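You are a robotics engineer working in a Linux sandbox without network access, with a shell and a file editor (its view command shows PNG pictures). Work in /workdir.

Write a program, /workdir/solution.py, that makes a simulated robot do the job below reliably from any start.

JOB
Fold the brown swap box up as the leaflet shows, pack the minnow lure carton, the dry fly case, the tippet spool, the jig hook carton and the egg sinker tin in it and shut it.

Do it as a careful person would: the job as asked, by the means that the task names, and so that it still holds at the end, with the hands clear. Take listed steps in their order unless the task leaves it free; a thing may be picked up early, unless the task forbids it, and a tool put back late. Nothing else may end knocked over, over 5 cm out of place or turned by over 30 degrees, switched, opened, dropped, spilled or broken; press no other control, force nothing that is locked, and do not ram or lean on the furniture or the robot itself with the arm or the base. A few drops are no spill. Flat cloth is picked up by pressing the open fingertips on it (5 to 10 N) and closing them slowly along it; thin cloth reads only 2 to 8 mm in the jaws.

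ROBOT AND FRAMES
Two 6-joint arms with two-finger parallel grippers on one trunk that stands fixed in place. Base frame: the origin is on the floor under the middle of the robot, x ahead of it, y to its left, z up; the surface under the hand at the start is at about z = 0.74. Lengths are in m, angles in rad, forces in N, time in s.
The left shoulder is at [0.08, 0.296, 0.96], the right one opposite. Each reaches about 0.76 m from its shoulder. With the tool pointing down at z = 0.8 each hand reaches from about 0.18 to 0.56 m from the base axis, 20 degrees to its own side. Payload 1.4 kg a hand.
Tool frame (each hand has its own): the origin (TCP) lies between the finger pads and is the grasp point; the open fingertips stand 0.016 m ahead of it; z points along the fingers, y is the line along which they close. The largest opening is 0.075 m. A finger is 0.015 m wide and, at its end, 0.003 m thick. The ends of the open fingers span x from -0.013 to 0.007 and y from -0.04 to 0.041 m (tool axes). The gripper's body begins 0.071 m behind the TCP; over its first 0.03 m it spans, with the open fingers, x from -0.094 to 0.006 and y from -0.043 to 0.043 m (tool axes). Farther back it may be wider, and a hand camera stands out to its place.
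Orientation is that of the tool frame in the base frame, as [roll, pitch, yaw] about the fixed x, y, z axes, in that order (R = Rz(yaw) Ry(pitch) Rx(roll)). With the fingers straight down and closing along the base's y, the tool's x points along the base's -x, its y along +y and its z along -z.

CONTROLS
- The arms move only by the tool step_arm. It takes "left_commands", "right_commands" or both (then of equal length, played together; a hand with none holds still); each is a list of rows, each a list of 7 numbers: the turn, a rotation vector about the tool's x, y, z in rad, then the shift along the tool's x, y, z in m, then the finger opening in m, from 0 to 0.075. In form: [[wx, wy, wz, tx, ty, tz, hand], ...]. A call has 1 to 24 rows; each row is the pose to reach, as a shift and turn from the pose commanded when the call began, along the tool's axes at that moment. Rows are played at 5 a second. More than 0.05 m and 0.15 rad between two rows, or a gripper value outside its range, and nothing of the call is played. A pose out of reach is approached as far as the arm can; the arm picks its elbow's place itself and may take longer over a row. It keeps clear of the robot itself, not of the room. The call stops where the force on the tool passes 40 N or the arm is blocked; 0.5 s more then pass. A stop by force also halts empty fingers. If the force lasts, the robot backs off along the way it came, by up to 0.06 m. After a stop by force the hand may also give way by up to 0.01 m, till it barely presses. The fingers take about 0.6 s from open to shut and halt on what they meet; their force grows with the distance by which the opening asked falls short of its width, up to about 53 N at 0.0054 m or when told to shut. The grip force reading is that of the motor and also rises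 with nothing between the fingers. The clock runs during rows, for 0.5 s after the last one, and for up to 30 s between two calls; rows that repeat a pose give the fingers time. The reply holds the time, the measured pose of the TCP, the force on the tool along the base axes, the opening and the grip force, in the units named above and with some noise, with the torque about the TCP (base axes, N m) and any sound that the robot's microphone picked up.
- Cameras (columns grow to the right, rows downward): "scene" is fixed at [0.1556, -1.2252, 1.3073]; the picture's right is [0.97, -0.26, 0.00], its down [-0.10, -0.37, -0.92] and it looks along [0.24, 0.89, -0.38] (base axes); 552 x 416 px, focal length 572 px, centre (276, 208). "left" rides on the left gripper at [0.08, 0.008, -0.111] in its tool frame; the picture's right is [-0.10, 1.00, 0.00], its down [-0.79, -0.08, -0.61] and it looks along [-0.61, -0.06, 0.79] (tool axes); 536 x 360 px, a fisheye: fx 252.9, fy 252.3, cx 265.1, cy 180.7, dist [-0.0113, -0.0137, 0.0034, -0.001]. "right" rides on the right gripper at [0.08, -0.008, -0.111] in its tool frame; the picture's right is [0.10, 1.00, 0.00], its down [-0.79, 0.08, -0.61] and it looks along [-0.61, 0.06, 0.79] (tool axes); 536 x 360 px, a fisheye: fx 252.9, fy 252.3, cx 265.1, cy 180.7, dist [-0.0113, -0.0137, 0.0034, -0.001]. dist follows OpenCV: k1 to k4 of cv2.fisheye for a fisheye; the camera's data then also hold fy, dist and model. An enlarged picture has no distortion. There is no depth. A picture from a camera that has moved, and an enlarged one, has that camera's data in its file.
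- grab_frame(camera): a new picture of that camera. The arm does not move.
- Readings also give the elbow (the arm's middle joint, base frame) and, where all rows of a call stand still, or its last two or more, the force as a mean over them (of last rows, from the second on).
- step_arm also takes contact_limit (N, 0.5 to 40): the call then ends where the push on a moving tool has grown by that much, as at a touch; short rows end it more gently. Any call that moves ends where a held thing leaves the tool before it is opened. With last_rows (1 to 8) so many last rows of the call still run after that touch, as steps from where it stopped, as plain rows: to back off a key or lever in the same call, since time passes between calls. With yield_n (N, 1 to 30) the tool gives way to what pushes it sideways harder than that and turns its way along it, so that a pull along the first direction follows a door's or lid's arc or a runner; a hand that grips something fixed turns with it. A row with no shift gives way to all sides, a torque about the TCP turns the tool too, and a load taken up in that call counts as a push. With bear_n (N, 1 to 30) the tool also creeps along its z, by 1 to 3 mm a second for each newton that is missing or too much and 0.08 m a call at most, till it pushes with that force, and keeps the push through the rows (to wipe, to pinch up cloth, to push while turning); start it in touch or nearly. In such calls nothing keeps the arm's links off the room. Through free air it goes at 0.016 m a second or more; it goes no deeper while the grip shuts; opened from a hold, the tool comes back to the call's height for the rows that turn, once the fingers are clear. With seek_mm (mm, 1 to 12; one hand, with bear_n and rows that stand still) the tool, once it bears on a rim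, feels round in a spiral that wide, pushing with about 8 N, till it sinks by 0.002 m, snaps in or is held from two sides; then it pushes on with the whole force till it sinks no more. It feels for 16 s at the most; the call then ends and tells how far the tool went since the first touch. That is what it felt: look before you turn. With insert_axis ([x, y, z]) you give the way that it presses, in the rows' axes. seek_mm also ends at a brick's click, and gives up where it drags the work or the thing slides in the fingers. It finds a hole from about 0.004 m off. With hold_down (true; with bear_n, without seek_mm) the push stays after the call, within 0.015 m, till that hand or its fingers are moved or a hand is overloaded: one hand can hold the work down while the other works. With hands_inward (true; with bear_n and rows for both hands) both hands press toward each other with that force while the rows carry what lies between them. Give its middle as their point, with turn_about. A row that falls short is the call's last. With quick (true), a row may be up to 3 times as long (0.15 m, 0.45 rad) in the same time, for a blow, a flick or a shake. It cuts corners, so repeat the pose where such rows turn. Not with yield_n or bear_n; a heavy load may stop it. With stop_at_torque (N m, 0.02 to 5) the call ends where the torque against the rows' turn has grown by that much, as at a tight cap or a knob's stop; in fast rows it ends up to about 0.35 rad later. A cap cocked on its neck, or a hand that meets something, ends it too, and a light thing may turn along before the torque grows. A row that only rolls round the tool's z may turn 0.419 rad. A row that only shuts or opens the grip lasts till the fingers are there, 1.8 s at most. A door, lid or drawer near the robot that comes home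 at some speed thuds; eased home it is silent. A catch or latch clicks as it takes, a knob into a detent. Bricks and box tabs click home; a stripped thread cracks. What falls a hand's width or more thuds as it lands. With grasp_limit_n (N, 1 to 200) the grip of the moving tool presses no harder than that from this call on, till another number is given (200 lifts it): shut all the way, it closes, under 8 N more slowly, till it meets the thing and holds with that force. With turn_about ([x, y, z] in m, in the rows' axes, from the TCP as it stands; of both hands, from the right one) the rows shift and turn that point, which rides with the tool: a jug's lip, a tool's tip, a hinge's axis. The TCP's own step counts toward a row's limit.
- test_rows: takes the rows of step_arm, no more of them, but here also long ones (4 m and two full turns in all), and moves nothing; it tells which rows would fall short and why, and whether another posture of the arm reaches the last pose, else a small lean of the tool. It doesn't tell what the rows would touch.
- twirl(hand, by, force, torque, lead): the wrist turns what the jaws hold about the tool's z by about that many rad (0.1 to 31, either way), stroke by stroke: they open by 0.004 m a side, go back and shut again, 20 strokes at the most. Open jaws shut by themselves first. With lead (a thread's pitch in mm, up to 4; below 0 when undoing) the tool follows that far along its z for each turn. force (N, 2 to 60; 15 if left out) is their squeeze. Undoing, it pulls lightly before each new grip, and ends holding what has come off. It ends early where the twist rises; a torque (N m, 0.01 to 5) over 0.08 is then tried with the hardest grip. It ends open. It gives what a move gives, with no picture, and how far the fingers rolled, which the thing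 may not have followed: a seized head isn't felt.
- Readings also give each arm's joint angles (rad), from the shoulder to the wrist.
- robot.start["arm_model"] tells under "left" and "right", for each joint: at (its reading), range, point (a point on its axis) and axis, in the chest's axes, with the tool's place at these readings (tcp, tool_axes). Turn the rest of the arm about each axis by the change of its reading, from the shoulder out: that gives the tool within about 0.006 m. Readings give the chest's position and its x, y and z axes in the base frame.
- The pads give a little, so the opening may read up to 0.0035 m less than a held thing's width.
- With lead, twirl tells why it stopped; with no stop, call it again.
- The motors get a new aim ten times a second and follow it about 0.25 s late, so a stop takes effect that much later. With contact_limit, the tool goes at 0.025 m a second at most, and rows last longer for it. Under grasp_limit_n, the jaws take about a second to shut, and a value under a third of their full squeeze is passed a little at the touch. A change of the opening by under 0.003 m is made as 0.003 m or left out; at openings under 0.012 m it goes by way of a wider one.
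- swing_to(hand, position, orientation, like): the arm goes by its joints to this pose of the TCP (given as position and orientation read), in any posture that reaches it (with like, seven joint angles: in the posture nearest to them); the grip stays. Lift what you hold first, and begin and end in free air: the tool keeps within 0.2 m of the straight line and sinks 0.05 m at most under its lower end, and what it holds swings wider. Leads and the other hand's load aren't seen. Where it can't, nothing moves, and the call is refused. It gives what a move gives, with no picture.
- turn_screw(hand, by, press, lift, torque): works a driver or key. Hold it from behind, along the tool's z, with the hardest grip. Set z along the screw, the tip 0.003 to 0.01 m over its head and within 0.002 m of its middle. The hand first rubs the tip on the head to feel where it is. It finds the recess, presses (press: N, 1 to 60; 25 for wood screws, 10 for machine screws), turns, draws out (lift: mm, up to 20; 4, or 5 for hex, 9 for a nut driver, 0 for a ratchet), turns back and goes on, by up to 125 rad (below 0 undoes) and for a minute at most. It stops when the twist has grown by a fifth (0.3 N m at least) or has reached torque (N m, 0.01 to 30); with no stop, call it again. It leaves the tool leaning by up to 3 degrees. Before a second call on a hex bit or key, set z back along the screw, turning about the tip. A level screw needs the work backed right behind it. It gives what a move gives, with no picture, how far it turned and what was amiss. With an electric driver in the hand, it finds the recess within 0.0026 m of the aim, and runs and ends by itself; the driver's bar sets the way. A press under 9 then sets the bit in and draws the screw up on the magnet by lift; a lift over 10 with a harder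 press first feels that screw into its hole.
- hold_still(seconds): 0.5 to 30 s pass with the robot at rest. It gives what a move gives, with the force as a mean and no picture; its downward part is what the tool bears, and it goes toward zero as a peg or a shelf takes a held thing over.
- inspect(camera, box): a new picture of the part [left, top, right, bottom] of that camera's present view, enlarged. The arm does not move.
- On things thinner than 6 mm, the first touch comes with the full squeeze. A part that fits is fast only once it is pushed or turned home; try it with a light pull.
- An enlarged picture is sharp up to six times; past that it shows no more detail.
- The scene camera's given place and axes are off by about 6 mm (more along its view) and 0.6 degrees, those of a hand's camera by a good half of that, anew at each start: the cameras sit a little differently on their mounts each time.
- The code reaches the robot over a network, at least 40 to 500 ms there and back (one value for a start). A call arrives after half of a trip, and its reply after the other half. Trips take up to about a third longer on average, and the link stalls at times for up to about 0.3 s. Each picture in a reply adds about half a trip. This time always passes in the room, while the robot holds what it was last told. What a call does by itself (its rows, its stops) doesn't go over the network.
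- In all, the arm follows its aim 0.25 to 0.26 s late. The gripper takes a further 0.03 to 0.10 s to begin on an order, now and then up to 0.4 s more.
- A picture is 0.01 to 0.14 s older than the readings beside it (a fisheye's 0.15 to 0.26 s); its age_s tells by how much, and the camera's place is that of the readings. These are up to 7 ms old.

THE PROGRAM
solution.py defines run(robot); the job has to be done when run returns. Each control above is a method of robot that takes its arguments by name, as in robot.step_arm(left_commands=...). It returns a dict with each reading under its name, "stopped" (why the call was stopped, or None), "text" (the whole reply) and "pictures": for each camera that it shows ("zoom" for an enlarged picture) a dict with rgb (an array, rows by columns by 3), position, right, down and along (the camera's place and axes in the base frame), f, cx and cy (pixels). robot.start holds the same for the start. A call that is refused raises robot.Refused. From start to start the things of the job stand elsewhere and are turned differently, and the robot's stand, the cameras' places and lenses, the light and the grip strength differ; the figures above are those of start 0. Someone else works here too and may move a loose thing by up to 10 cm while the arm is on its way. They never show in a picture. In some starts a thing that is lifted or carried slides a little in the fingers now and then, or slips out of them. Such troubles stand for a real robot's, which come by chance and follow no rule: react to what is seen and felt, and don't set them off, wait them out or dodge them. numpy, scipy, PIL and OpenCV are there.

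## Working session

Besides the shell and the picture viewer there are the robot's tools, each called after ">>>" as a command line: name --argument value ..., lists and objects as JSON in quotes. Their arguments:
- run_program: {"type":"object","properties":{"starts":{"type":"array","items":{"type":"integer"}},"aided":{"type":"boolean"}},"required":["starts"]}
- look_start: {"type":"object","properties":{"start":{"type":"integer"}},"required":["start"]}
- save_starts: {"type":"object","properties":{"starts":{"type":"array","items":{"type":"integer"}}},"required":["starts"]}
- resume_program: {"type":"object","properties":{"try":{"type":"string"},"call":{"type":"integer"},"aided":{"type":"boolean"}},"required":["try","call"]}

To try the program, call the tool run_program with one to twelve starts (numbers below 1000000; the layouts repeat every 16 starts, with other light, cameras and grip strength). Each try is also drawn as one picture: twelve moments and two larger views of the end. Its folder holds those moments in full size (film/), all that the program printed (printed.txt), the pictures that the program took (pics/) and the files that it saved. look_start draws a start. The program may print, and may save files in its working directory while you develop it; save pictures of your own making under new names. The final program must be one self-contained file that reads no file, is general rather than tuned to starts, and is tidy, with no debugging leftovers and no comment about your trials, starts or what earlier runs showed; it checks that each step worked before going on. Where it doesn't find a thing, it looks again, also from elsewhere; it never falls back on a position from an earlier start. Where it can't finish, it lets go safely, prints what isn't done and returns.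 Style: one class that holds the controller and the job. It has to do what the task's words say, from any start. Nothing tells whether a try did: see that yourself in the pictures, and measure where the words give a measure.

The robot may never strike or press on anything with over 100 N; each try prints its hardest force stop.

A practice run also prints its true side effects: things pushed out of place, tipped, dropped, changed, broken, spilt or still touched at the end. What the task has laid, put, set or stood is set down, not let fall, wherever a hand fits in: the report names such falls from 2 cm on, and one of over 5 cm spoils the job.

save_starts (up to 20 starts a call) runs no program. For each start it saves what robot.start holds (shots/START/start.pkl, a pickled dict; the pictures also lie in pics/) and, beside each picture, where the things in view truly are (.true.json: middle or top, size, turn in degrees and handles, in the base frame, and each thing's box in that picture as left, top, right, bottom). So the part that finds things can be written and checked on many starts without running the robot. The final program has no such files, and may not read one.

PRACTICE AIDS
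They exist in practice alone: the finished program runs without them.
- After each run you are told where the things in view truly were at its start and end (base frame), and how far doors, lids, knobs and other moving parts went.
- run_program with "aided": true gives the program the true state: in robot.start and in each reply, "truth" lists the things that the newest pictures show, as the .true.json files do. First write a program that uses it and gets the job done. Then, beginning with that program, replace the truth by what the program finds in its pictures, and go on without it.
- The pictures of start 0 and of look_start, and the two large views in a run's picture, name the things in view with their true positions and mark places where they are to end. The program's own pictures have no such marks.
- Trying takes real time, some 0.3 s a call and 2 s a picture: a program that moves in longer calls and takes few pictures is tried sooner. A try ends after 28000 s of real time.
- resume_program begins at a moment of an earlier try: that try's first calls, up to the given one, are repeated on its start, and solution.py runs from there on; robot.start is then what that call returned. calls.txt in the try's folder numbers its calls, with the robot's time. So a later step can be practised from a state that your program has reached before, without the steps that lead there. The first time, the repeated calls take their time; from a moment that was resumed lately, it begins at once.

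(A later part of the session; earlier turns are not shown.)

```bash
cd /workdir && cat src/c_fold.py
```

```text
    # ------------------------------------------------------------------ holding and shifting

    def crease(self, name, along=0.0, **angles):
        """A point on a crease, its axis, and where its panel points when flat and when folded square;
        the other creases stand as they are, or at the angles given."""
        panel = PANELS[name]
        R, t = panel_frames([math.radians(angles.get(key, self.angle(key))) for key in NAMES])[panel.parent]
        point, R = self.world(R @ (panel.pivot + along * np.abs(panel.axis)) + t, R)
        axis, up = R @ panel.axis, R[:, 2]
        crease = SimpleNamespace(point=point, axis=axis, out=np.cross(up, axis), up=up)
        crease.radial = lambda angle: cos(angle) * crease.out + sin(angle) * up
        crease.onward = lambda angle: cos(angle) * up - sin(angle) * crease.out
        return crease

    def facing(self, R):
        """Tool axes of the box frame in the base frame."""
        return self.box_frame()[1] @ R

    def press(self, hand, spot, turns, force, gap=0.0):
        """Come down on a spot of the box and bear on it."""
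        def paths():
            for R in turns:
                yield [pose(self.world(spot) + rise * UP, self.facing(R), gap, -push * UP)
                       for rise, push in ((0.075, 0), (0.012, 0), (0, 1), (0, 1), (0, force))]

        poses = self.approach(hand, paths)
        self.move(hand, *poses[:2])
        self.move(hand, *poses[2:4], step=0.004)
        if not any(self.move(hand, pose(poses[4].p, force=-share * force * UP)) for share in (1, 0.9, 0.75)):
            raise RuntimeError("the %s hand cannot bear on the box" % hand)

    def hold(self, hand):
        """Pin the base to the table with the shut fingertips, from the hand's own side, unless they pin it."""
        way, y, force = (-1, 0.05, 28) if hand == "left" else (1, -0.045, 20)
        if not self.arms[hand].wrench.any():
            self.withdraw(*HANDS)
            self.press(hand, (0, y, 0.001), [lean(way * heading, tilt, way * roll) for heading, tilt, roll in (
                (80, 35, 80), (70, 35, 45), (65, 36, 20), (60, 40, 0), (65, 46, 20))], force)

    def lift_off(self, hand, gap=None):
        """Stop pushing, open the fingers if asked to, and rise."""
        self.move(hand, pose())
        if gap:
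            self.move(hand, pose(gap=min(OPEN, max(gap, self.arms[hand].gap + 0.01))), pose())
        self.move(hand, pose(self.tool(hand)[0] + 0.06 * UP))

    def withdraw(self, *hands):
        """Take hands off the box and out of the way."""
        for hand in hands:
            arm = self.arms[hand]
            grips = arm.grip == 0 and arm.gap > 0.001
            if grips or arm.wrench.any():
                self.lift_off(hand, 0.03 if grips else None)
        for hand in hands:
            if np.linalg.norm(self.tool(hand)[0] - PARK[hand]) > 0.03:
                self.swing(hand, pose(PARK[hand], DOWN, 0))

    def carried(self, hand, origin, turn, force=(0, 0, 0)):
        """The pose of a hand that the box follows, for the box to stand at another place."""
        (p, R), (here, facing) = self.aimed(hand), self.box_frame()
        return pose(origin + turn @ facing.T @ (p - here), turn @ facing.T @ R, force=force)

    def placed(self, x, y, yaw):
        self.x[[0, 1, 5]] = x, y, math.radians(yaw)
        self.loosen(0.006, 2)

    def drag(self, low, high):
        """Slide the blank, with two fingertips on its base, to between two distances from the robot, if need be."""
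        goal = vec((low + high) / 2, self.home[1] - 0.003, self.x[2])
        for attempt in range(6):
            if low < self.x[0] < high and abs(self.x[1] - goal[1]) < 0.015 and abs(self.x[5]) < 0.09 + 0.03 * attempt:
                return
            self.withdraw("left")
            if self.arms["right"].wrench.any():
                self.lift_off("right")
            self.press("right", (0, -0.02, 0.002), [lean(0, tilt) for tilt in (5, 20, 35)], 12, 0.07)
            here, yaw = self.x[:3].copy(), math.degrees(self.x[5])
            push = 5 * unit(goal - here) - 12 * UP
            count = 2 + int(max(np.linalg.norm(goal - here) / 0.02, abs(yaw) / 5))
            self.follow("right", [self.carried("right", here + (goal - here) * t, rz(yaw * (1 - t)), push)
                                  for t in (*np.linspace(0, 1, count)[1:], 1)], 16, UP)
            self.placed(*(here + self.tool("right")[0] - self.world((0, -0.02, 0)))[:2], yaw / 3)
            self.move("right", pose(self.tool("right")[0]))
            self.lift_off("right")
            self.look("right")
        raise RuntimeError("the blank does not slide")

    def grip_paths(self, spots, turns):
        for spot, R in itertools.product(spots, turns):
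            yield [pose(self.world(spot) + rise * UP, self.facing(R), 0.034, -push * UP)
                   for rise, push in ((0.075, 0), (0.035, 0), (0, 0), (0, 18))]

    def grip(self, hand, paths, least):
        """Take an upright wall between the fingers and pin the box down with it."""
        for _ in range(3):
            poses = self.approach(hand, paths)
            self.move(hand, *poses[:2])
            self.reach(hand, poses[2], step=0.01, within=0.002)
            self.move(hand, pose(gap=0), pose(), pose())
            if self.arms[hand].gap > least:
                self.move(hand, pose(force=-18 * UP))
                return
            self.lift_off(hand, 0.034)
        raise RuntimeError("the %s hand gets no hold on the box" % hand)

    def limits(self, yaw):
        """How far toward the leaflet (x) and toward the goods and their board (y) the box may stand at a yaw."""
        (x, y, z), (x0, y0, _) = (self.local(self.card_points()) @ rz(yaw).T).T, self.home
        edges = [self.goods[name][1] - thing.length / 2 if name in self.goods else y0 + 0.19
                 for name, thing in GOODS.items()]
        edge = min([edge for edge in edges if edge > y0 + 0.17], default=np.inf)
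        return vec(x0 + 0.175 - (x - 0.6 * z).max(),
                   min(edge - 0.015 - max(0.115, y[z < 0.035].max()), y0 + 0.19 - y[z < 0.012].max()))

    def arrange(self, hand, yaws, **work):
        """Slide the tray, by the wall that a hand grips, to where the paths that are to follow have room to spare, at
        one of some yaws (the first is preferred), and pin it down again. Tells how much there is to spare."""
        arm, state, (x0, y0) = self.arms[hand], self.x.copy(), self.home[:2]
        here, q = vec(*state[:2], math.degrees(state[5])), arm.q
        usual, near = vec(0.41, min(y0 + 0.05, -0.1), yaws[0]), x0 - (0.115 if hand == "left" else 0.088)
        places = {(min(max(x, near), far), front - y, yaw) for yaw, (far, front) in zip(yaws, map(self.limits, yaws))
                  for x in (0.335, 0.36, 0.385, 0.41, 0.435, 0.46) for y in (0, 0.025, 0.05, 0.08, 0.11) if far > near}
        costs = sorted((np.linalg.norm((place - usual) * (0.05, 0.05, 0.0002)), place) for place in places)
        clear = here[0] > near - 0.006 and here[1] < self.limits(here[2])[1] + 0.005
        if clear and min(yaws) - 5 < here[2] < max(yaws) + 5:
            costs.insert(0, (0, tuple(here)))
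        best = (-np.inf, here)
        for cost, (x, y, yaw) in costs:
            if best[0] > 0.015 - cost:
                break
            held = self.carried(hand, vec(x, y, state[2]), rz(yaw))
            spare = self.best_fit(hand, [[held]])[0]
            arm.q, self.x[[0, 1, 5]] = self.solve(hand, held.p, held.R)[0], (x, y, math.radians(yaw))
            for worker, paths in work.items():
                if spare - cost > best[0]:
                    spare = min(spare, self.best_fit(worker, paths(), 0.015)[0])
            arm.q, self.x = q, state.copy()
            if spare - cost > best[0]:
                best = min(spare, 0.0151) - cost, vec(x, y, yaw)
        self.remark("arrange", round(best[0], 3), best[1].round(3))
        if np.abs(best[1] - here).max() > 1e-6:
            way = [self.carried(hand, vec(x, y, state[2]), rz(yaw)) for x, y, yaw in np.linspace(here, best[1], 5)]
            self.move(hand, *way, pose(force=-18 * UP), step=0.008)
            self.placed(*best[1])
        return best[0]

    # ------------------------------------------------------------------ sides and ears

    def pinch(self, name, harder):
        """Raise a side a stage farther off the table: one finger stands on the base, the other grips the side's edge
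        against it, and the hand rolls about the first."""
        inset, length, start = 0.026, 0.043, max(0.0, self.angle(name))
        dip, end, rest, squeeze = (-3.5, 26, 10, 17) if start < 4 else (-3, 44, 22, 14)

        def path(outer, along, weight, slant):
            def straddle(span, roll, force, gap=None, rise=0.0):
                R = axes(-crease.onward(roll), outer * crease.radial(roll))
                anchor = crease.point - inset * crease.out + rise * UP
                push = -force * (UP + max(slant, 0.006 * roll) * crease.out)
                return pose(anchor, R, gap or span, push, at=(0, -outer * span / 2, 0))

            crease, span, bite = self.crease(name, along), inset + length * cos(start), length * sin(start)
            wide = min(OPEN, span + 0.008)
            poses = [straddle(wide, 0, 0, rise=0.045), straddle(wide, 0, 0, rise=0.012 + bite),
                     straddle(wide, dip, 0, rise=0.008), straddle(wide, dip, 1), straddle(wide, dip, weight),
                     straddle(span, dip, weight, span - 0.025)]
            for angle in np.linspace(start, end, 9)[1:]:
                x, z = inset + length * cos(angle), length * sin(angle) - CARD
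                span = math.sqrt(x * x + z * z - bite * bite)
                roll = math.degrees(math.atan2(z, x) - math.atan2(bite, span))
                poses.append(straddle(span, roll, weight, span - 0.025))
            return [*poses, straddle(wide, 0.3 * roll, weight / 2),
                    straddle(wide, 0, 0, rise=0.002), straddle(wide, 0, 0, rise=0.055)]

        first, raised = 1 if name == "sideF" else -1, False
        poses = self.approach("right", lambda: (path(outer, along, *load) for load in ((27, 0), (24, 0.12), (21, 0.21))
                                                for along in (-0.055, -0.03) for outer in (first, -first)))
        self.reach("right", *poses[1:3], step=0.01)
        self.move("right", poses[3], poses[3], step=0.003)
        anchored = self.move("right", poses[4], step=0.003)
        if anchored and self.move("right", *[poses[5]] * 6, step=0.003, grasp_limit_n=squeeze + harder):
            self.move("right", *poses[6:-3], step=0.003)
            self.probe("right", "pinch")
            raised = self.arms["right"].gap > poses[-4].gap + 0.012
            self.dwell(8 if raised else 0.5)
            self.move("right", *poses[-3:-1], step=0.004)
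        self.move("right", poses[-1], grasp_limit_n=200)
        self.look("right", **{name: (0, rest if raised else start + 2, 34)})
        return raised

    def lift_side(self, name):
        """Pinch a side up till a finger gets under it: harder where its edge slips, softer where the blank does."""
        harder = 0
        for attempt in range(8):
            if self.angle(name) > 15.6 - 0.3 * attempt:
                return
            self.withdraw("left")
            place = self.x[0]
            raised = self.pinch(name, harder)
            harder = -2 if abs(self.x[0] - place) > 0.006 else 0 if raised else min(harder + 2.5, 5)
        raise RuntimeError("a side does not come off the table")

    def touch(self, crease, R, angle, force=0.0, bite=0.011):
        """The pose in which the shut fingers bear on a side's outer face at an angle, pushing it on."""
        radial, onward = crease.radial(angle), crease.onward(angle)
        finger = R[:, 2] - crease.axis * (R[:, 2] @ crease.axis)
        share, finger = np.linalg.norm(finger), unit(finger)
        face, shape = np.cross(crease.axis, -finger), fingertip(bite) @ R.T
        if finger @ onward > 0:
            tip = crease.point + (0.043 - bite) * radial - (CARD / 2 + (shape[:4] @ onward).max()) * onward
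            return pose(tip, R, 0, force * onward)
        edge = crease.point + 0.043 * radial - CARD / 2 * onward
        tip = edge + bite * share * finger - (shape[4:] @ face).max() * face
        tip[2] = max(tip[2], self.x[2] + 0.004)
        push = unit(onward + 2 * face)
        return pose(tip, R, 0, force * push / max(0.45, push @ onward))

    def side_turns(self, hand, crease):
        """Tool axes that lay the back of a finger against a side, leaning away from the other hand, best first."""
        way = -1 if hand == "left" else 1
        for heading, tilt, roll, sway in (
                (90, 30, 90, 15), (90, 30, 90, 5), (75, 30, 75, 5), (75, 30, 75, -5), (75, 42, 75, 0),
                (60, 30, 60, -5), (72, 45, 0, 0), (64, 52, 0, 0), (55, 52, 0, 0)):
            yield rot(crease.axis * -math.radians(sway)) @ self.facing(lean(way * heading, tilt, way * roll))

    def overfold(self, name):
        """Push a side that stands off the table far past square, and keep it there till the crease has set."""
        def paths():
            crease, start = self.crease(name, -0.055), self.angle(name)
            for R in self.side_turns("right", crease):
                outside, done = self.touch(crease, R, start).p + 0.008 * crease.out, self.touch(crease, R, 70)
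                sweep = [self.touch(crease, R, angle, np.interp(angle - start, (0, 20), (1.5, 6)),
                                    np.interp(angle, (70, 130), (0.014, 0.008)))
                         for angle in np.arange(start + 4, 136, 7)]
                yield [*[pose(outside + rise * UP, R, 0) for rise in (0.05, 0.01, 0)],
                       self.touch(crease, R, start, 1), *sweep, self.touch(crease, R, 146, 14, 0.008),
                       self.touch(crease, R, 130, 2, 0.008), self.touch(crease, R, 100), done, pose(done.p + 0.05 * UP)]

        poses = self.approach("right", paths)
        self.move("right", *poses[:2])
        self.reach("right", poses[2], step=0.005, within=0.002)
        self.move("right", poses[3], step=0.003)
        if self.follow("right", poses[4:-5], 13, lost=0.025):
            self.move("right", poses[-5], step=0.003)
            self.dwell(20)
            self.probe("right", "overfold")
            self.move("right", *poses[-4:], step=0.008)
            for ear in ("fear", "bear"):
                self.expect(ear + name[-1], -6, 3)
            self.look("right", **{name: (15, 85, 92)})
        else:
            self.probe("right", "half")
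            self.move("right", pose(self.tool("right")[0]), step=0.005)
            self.lift_off("right")
            self.look("right", **{name: (0, self.angle(name), 90)})

    def square_side(self, hand, name, along):
        """Nudge a side that has sagged outward upright again."""
        def paths():
            crease, start = self.crease(name, along), min(self.angle(name), 85) - 15
            for R in self.side_turns(hand, crease):
                poses = [self.touch(crease, R, *stage) for stage in ((start, 0), (85, 1), (96, 2), (start, 0))]
                above = pose(poses[0].p + 0.05 * UP, R, 0)
                yield [above, *poses, above]

        self.move(hand, *self.approach(hand, paths), step=0.007)
        self.expect(name, 86, 3)
        self.look(hand)

    def stand_blank(self, side):
        """Slide the blank to where the hands have room at its far side, clear of the leaflet, or at its near side."""
        x0, y0, _ = self.home
        far = max(x0 - 0.09, min(0.41 + 0.25 * min(0, y0 + 0.19), x0 + 0.025))
        self.drag(*((max(far - 0.03, x0 - 0.11), far) if side == "F" else (0.388, min(0.415, x0 + 0.055))))

    def fold_sides(self):
        """Learn the arms' errors on the flat blank, see where the goods are, and stand both sides up."""
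        self.calibrate("right")
        if np.linalg.norm(self.x[:3] - self.home) < 0.03 and "left" not in self.calibrated:
            self.home = self.x[:3].copy()
        if self.home[0] > 0.43 and self.angle("sideN") < 15:
            self.drag(self.home[0] - 0.025, self.home[0] + 0.015)
            self.lift_side("sideN")
        self.stand_blank("F")
        self.calibrate("left")
        self.locate(*GOODS)
        for k in "FN":
            for attempt in range(5):
                if self.angle("side" + k) > (78 if attempt else 70):
                    break
                self.stand_blank(k)
                self.lift_side("side" + k)
                self.hold("left")
                self.overfold("side" + k)
            else:
                raise RuntimeError("a side does not stay up")

    def fold_ear(self, hand, name):
        """Swing an ear in with the shut fingers, and past square so that it stays."""
        def path(heading, tilt, roll, sway):
            crease = self.crease(name, -0.005 * np.sign(PANELS[name].pivot[0]))
            inward, start = unit(crease.up * (1, 1, 0)), min(self.angle(name), 60) - 18

            def against(angle, force=0.0, off=0.0, rise=0.0):
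                radial, onward = crease.radial(angle), crease.onward(angle)
                R = rot(np.cross(inward, UP) * math.radians(sway) * cos(angle)) @ self.facing(lean(heading, tilt, roll))
                shape = fingertip(0.023 / -R[2, 2]) @ R.T
                weights = np.exp((shape @ onward - (shape @ onward).max()) / 0.003)
                radius = np.interp(angle, (50, 115), (0.044, 0.031)) - weights @ shape @ radial / weights.sum()
                tip = crease.point + radius * radial + rise * UP - (CARD / 2 + off + (shape @ onward).max()) * onward
                return pose(tip, R, 0, force * onward)

            return [*[against(start, 0, 0.008, rise) for rise in (0.06, 0.02, 0)],
                    *[against(angle, 1.2) for angle in np.linspace(start, 152 + 2 * attempt, 13)],
                    *[against(angle) for angle in (118, 94, 70)], against(70, rise=0.07)]

        way, side = -1 if hand == "left" else 1, "side" + name[-1]
        turns = [(85, 30, 85, 12), (80, 30, 80, 6), (75, 35, 75, 0), (65, 35, 65, 0)]
        if side == "sideN":
            turns += [(55, 30, 55, 0)]
        else:
            turns += [(75, 35, 0, 0), (72, 45, 0, 0), (66, 52, 0, 0), (55, 52, 0, 0)]
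        for attempt in range(5):
            if self.angle(name) > (88 if name.startswith("bear") else 81) - 2 * attempt:
                return
            self.stand_blank(name[-1])
            self.hold(OTHER[hand])
            poses = self.approach(hand, lambda: (path(way * heading, tilt, way * roll, sway)
                                                 for heading, tilt, roll, sway in turns))
            self.move(hand, *poses[:2])
            self.move(hand, *poses[2:-4], step=0.006)
            self.dwell(20)
            self.probe(hand, "ear")
            self.move(hand, *poses[-4:], step=0.01)
            self.expect(side, self.angle(side) - 3, 4)
            self.look(hand, **{name: (-20, 89, 100)})
        raise RuntimeError("an ear does not stay in")

    def fold_ears(self):
        """Swing the four ears in, each hand those at its own end."""
        for hand, name in (("right", "bearN"), ("right", "bearF"), ("left", "fearF")):
            self.fold_ear(hand, name)
        self.hold("right")
        self.square_side("left", "sideF", 0.05)
        self.fold_ear("left", "fearN")

    # ------------------------------------------------------------------ the front wall

    def on_panel(self, name, point, **angles):
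        """Where a point of the flat blank comes to lie, and its panel's normal, if some creases had other angles."""
        R, t = panel_frames([math.radians(angles.get(key, self.angle(key))) for key in NAMES])[name]
        point, R = self.world(R @ point + t, R)
        return point, R[:, 2]

    def grip_side(self):
        self.withdraw("left")
        self.lift_off("right", 0.034)
        turns = [lean(90, tilt, 90) for tilt in (36, 30, 20, 10)]
        self.grip("right", lambda: self.grip_paths([(-0.1015, -0.025, 0.0135)], turns), 0.001)
        self.expect("sideN", 90, 1)

    def under_front(self, R, angle, radius, force=0.0, ahead=0.0):
        """The pose in which the shut fingers lift the front wall from outside."""
        crease = self.crease("front")
        tip = crease.point + radius * crease.radial(angle) - 0.002 * crease.onward(angle) + ahead * crease.out
        return pose(tip, R, 0, force * crease.onward(angle))

    def lifting_paths(self):
        """Ways to get a finger under the front wall and swing it up."""
        span = 0.075 if self.angle("top") + self.angle("inner") < 45 else 0.038
        for pitch in (0, 10, 20, 30):
            R = self.facing(rx(-40) @ ry(-pitch) @ DOWN)
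            sweep = [(angle, min(span, np.interp(angle, (18, 60), (0.075, 0.05))), 0.5 + angle / 40)
                     for angle in range(25, 96, 10)]
            stages = (38, 0.155), (19, 0.124), (18, span - 0.005), *sweep, (60, 0.06), (60, 0.07, 0, 0.05)
            yield [self.under_front(R, *stage) for stage in stages]

    def raise_front(self):
        """Lift the blank by its near side, get a finger under the front wall and raise it."""
        poses = self.approach("left", self.lifting_paths)
        spot, R = self.aimed("right")
        self.move("left", *poses[:2])
        self.move("right", pose(), pose(spot + 0.04 * UP, rot(self.crease("front").axis * 0.12) @ R), step=0.01)
        self.move("left", poses[2], step=0.01)
        self.probe("left", "under")
        self.move("right", pose(spot, R), pose(force=-20 * UP), step=0.008)
        self.move("left", *poses[3:-2], step=0.005)
        self.probe("left", "upright")
        self.move("left", *poses[-2:], step=0.012)
        self.relax(2, "top", "inner")
        self.look("left", front=(0, 44, 60))

    def roll_paths(self):
        """Ways to stand the front wall up and turn its upper part over the ears, between the fingers."""
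        def over(bend):
            top = np.interp(bend, (0, 20, 105, 150, 180), (0, 10, 95, 97, 80))
            spot = vec(0, np.interp(bend, (50, 100), (0.157, 0.16)), 0)
            tip, normal = self.on_panel("inner", spot, front=90, top=top, inner=bend - top)
            tilt, ahead = np.interp(bend, (0, 70, 90, 130, 170), (40, 35, 28, 18, 0)), self.box_frame()[1][:, 1]
            span = np.interp(bend, (60, 80), (0.094, 0.083)) - self.local(tip)[1]
            gap = np.interp(bend, (15, 60), (0, 1)) * span / cos(tilt)
            down = np.interp(bend, (100, 120, 150), (6, 7, 3))
            inward = np.interp(bend, (60, 80, 120, 150), (0, 4, 4, 1))
            force = np.interp(bend, (0, 30), (2, 6)) * normal if bend < 65 else -down * UP - inward * ahead
            return pose(tip, self.facing(rx(-tilt) @ ry(-pitch) @ DOWN), gap, force, finger=-1)

        def sprung(angle, back=0.0, force=0.0):
            held, turn = over(bent), rot(crease.axis * math.radians(angle - 90))
            tip = crease.point + turn @ (held.p - back * held.R[:, 2] - crease.point)
            return pose(tip, turn @ held.R, held.gap + 0.012 * (force == 0), force * crease.onward(angle), finger=-1)

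        crease, start = self.crease("front"), min(self.angle("front"), 80)
        bent = np.clip(self.angle("top") + self.angle("inner") - 25, 60, 110)
        for pitch in (0, 10, 20, 30, 38):
            R = self.facing(rx(-40) @ ry(-pitch) @ DOWN)
            if self.angle("top") + self.angle("inner") < 55:
                bends, poses = range(0, 141, 10), [self.under_front(R, start, 0.075, ahead=0.045)]
                poses += [self.under_front(R, angle, radius, force) for angle, radius, force in (
                    (start, 0.06, 0), (start / 2 + 45, 0.052, 1.5), (95, 0.05, 2.9), (86, 0.05, 0.5), (86, 0.074, 0.5))]
            else:
                bends, poses = np.maximum(range(0, 141, 10), bent), [sprung(start, 0.06), sprung(start)]
                poses += [sprung(angle, force=5) for angle in np.linspace(start, 90, 4)]
            locking = [pose(self.world((0, 0.078, 0.004)), self.facing(rx(tilt) @ ry(-pitch) @ DOWN), 0.01)
                       for tilt in (0, 6)]
            yield [*poses, *map(over, bends), *locking]

    def roll_front(self):
        poses = self.approach("left", self.roll_paths)
        self.move("left", *poses[:6], step=0.006)
        self.follow("left", poses[6:13])
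        self.follow("left", poses[13:-2], limit=14, guided=self.box_frame()[1][:, 1])
        return poses[-2].R

    def lock_front(self, R):
        """Slide the fingers down both walls to the base, squeeze the walls together there and rock the hand,
        which works the inner one down, till its tabs click."""
        across, foot, gap = self.box_frame()[1][:, 0], self.world((0, 0.083, 0.004)), 0.029
        for tilt in (3, 6, 6, 8, 4, 8, 6, 8, 4, 8, 6, 8):
            self.move("left", pose(gap=gap), *[pose(foot, R, gap, -13 * UP, finger=1)] * 3, step=0.008)
            self.probe("left", "down")
            spot, rocked = self.world((0, 0.078, 0.004)), rot(across * math.radians(tilt)) @ R
            self.move("left", *[pose(spot, R, 0, -8 * UP)] * 4, *[pose(spot, rocked, 0, -8 * UP)] * 3)
            self.probe("left", "squeeze")
            if self.clicked or self.arms["left"].gap < 0.005:
                break
            gap = 0.018 if self.arms["left"].gap < 0.012 else 0.029
        self.move("left", pose(R=R))
        self.lift_off("left", 0.03)

    def fold_front(self):
        """Raise the front wall and turn it over the ears, till the inner wall's tabs click into their slots."""
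        self.clicked = self.clicked and self.angle("front") > 30
        for _ in range(6):
            if self.clicked:
                break
            if self.arms["right"].gap < 0.001 or not self.arms["right"].wrench.any():
                self.grip_side()
            paths = self.lifting_paths if self.angle("front") < 30 else self.roll_paths
            if self.best_fit("left", paths())[0] < 0.002 or self.x[0] < self.home[0] - 0.094:
                self.withdraw("left")
                self.arrange("right", YAWS, left=paths)
            if self.angle("sideF") < 79:
                self.square_side("left", "sideF", 0.02)
            if self.angle("front") < 30:
                self.raise_front()
                continue
            self.lock_front(self.roll_front())
            if not self.clicked:
                self.expect("top", 52, 1)
                self.relax(5, "sideF")
                self.look("left", front=(10, 55, 92), inner=(-50, 65, 130))
        if not self.clicked:
            raise RuntimeError("the front wall does not lock")
        for name, angle in dict(front=90, top=81, inner=98, fearF=90, fearN=90, sideF=89.5, sideN=89.5).items():
            self.expect(name, angle, 0.5)
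        self.withdraw("right")
        self.press("left", (0, 0.078, 0.045), [lean(-45, tilt, -80) for tilt in (10, 25, 40)], 22)
        self.lift_off("left")
```

View /workdir/v/packed_066.jpg

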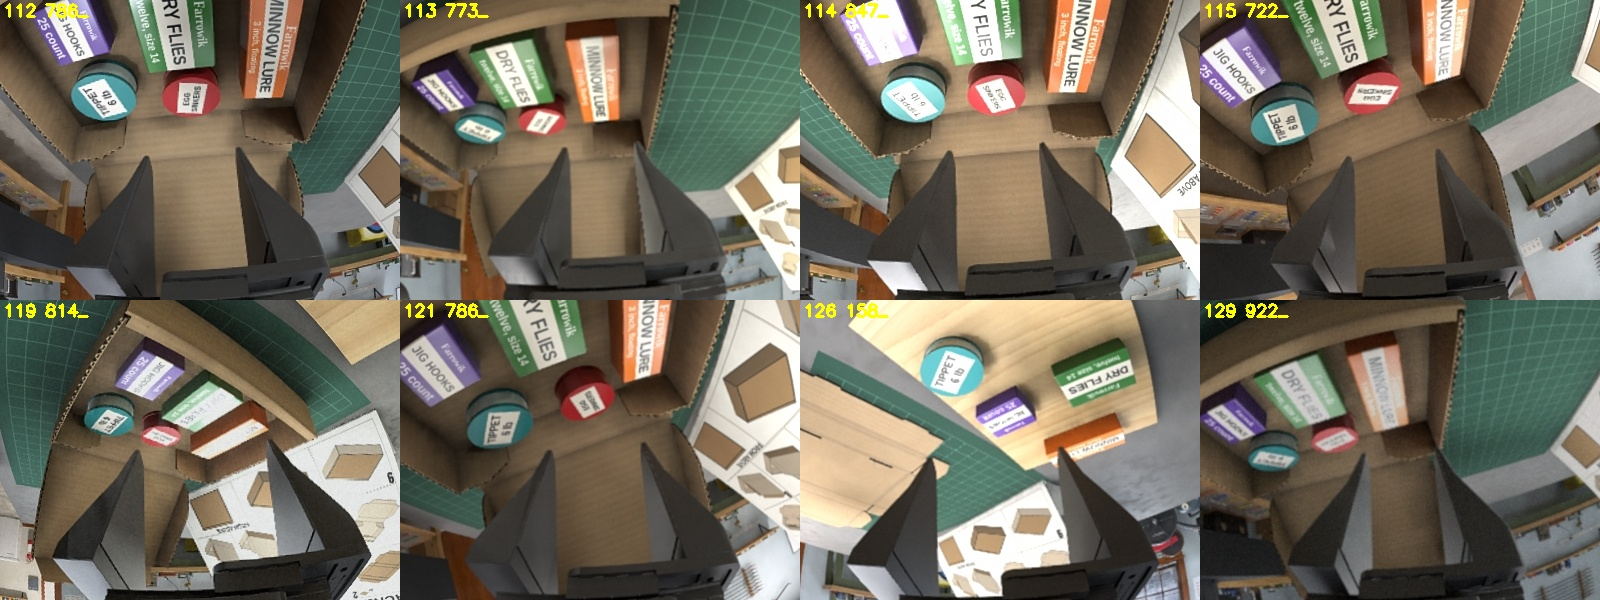

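View /workdir/runs/066_start126/film.png

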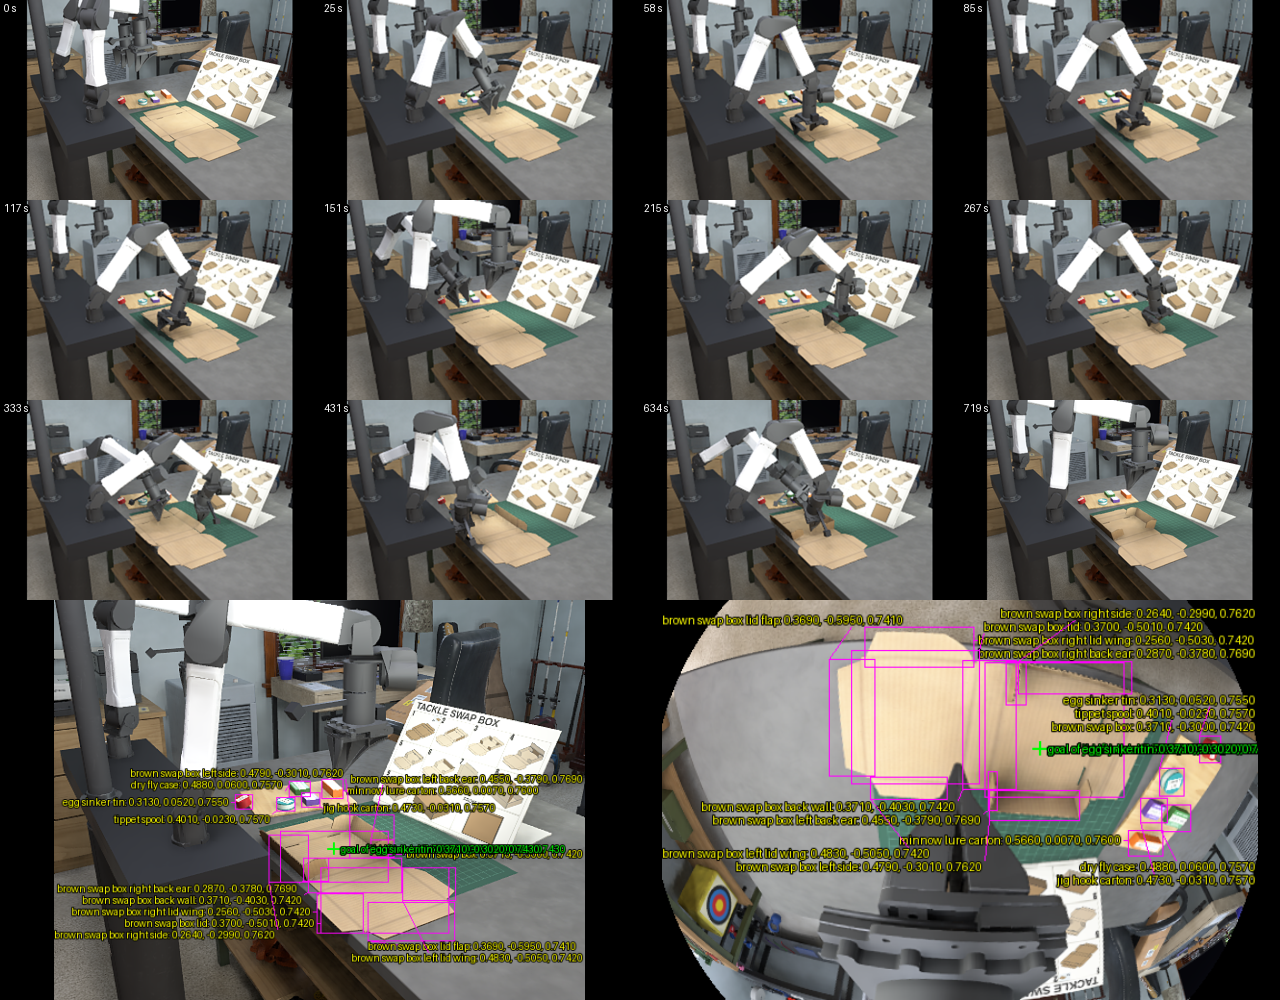

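```bash
cd /workdir && cat src/f_job.py; sed -n 280,292p runs/066_start126/calls.txt; echo ...; tail -40 runs/066_start126/calls.txt
```

```text
    # ------------------------------------------------------------------ the job

    def let_go(self):
        """Set down what is held and take both hands out of the way, as far as that can be done."""
        troubles = RuntimeError, self.robot.Refused
        if self.arms["left"].grip == 0 and self.arms["left"].gap > 0.02:
            with contextlib.suppress(*troubles):
                self.set_down()
        for hands in (HANDS, ["right"], ["left"]):
            with contextlib.suppress(*troubles):
                self.withdraw(*hands)

    def persist(self, step):
        """Do a step; after a failure, let go, look at the box and go on with what is left of it.
        Gives the last trouble if the step stays undone."""
        for attempt in range(3):
            try:
                if attempt and self.calibrated:
                    self.survey("right")
                    self.withdraw("right")
                return step()
            except (RuntimeError, ValueError, cv2.error, self.robot.Refused) as error:
                trouble = error
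                self.remark("TROUBLE", repr(error))
                self.let_go()
        return trouble

    def work(self):
        """Do the steps in the leaflet's order, and say what is left undone."""
        steps = [(self.find, "find the blank"),
                 (self.fold_sides, "fold up the sides"),
                 (self.fold_ears, "fold in the ears"),
                 (self.fold_front, "fold and lock the front wall"),
                 (self.fold_back, "raise the back wall and the lid"),
                 (self.fold_wings, "fold the lid's wings and flap"),
                 (self.pack, "pack the goods"),
                 (self.shut, "shut the box")]
        for i, (step, _) in enumerate(steps):
            trouble = self.persist(step)
            if trouble:
                print("Stopped because %s. Not done: %s." % (trouble, "; ".join(words for _, words in steps[i:])))
                return
        self.let_go()
        print("The box is folded, packed and shut.")


def run(robot):
    BoxPacker(robot).work()
280 410.9 s inspect
281 411.8 s step_arm
282 411.9 s grab_frame
283 413.5 s step_arm
284 414.9 s step_arm
285 417.4 s step_arm
286 418.2 s swing_to
287 419.0 s swing_to
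288 421.2 s step_arm
289 425.1 s step_arm
290 425.2 s inspect
291 426.1 s step_arm
292 426.1 s grab_frame
...
394 657.2 s hold_still
395 660.5 s step_arm
396 660.6 s inspect
397 661.4 s step_arm
398 661.6 s grab_frame
399 664.2 s step_arm
400 665.4 s step_arm
401 670.9 s step_arm
402 671.9 s step_arm
403 675.5 s step_arm
404 677.4 s step_arm
405 677.5 s inspect
406 678.3 s step_arm
407 678.4 s grab_frame
408 681.8 s step_arm
409 685.4 s step_arm
410 685.5 s inspect
411 686.4 s step_arm
412 686.5 s grab_frame
413 688.1 s step_arm
414 689.5 s step_arm
415 691.1 s step_arm
416 692.8 s step_arm
417 694.0 s step_arm
418 697.5 s step_arm
419 699.3 s step_arm
420 699.4 s inspect
421 700.3 s step_arm
422 700.4 s grab_frame
423 703.7 s step_arm
424 707.5 s step_arm
425 707.5 s inspect
426 708.4 s step_arm
427 708.5 s grab_frame
428 710.1 s step_arm
429 711.5 s step_arm
430 713.1 s step_arm
431 714.7 s step_arm
432 716.0 s step_arm
433 719.4 s step_arm
```

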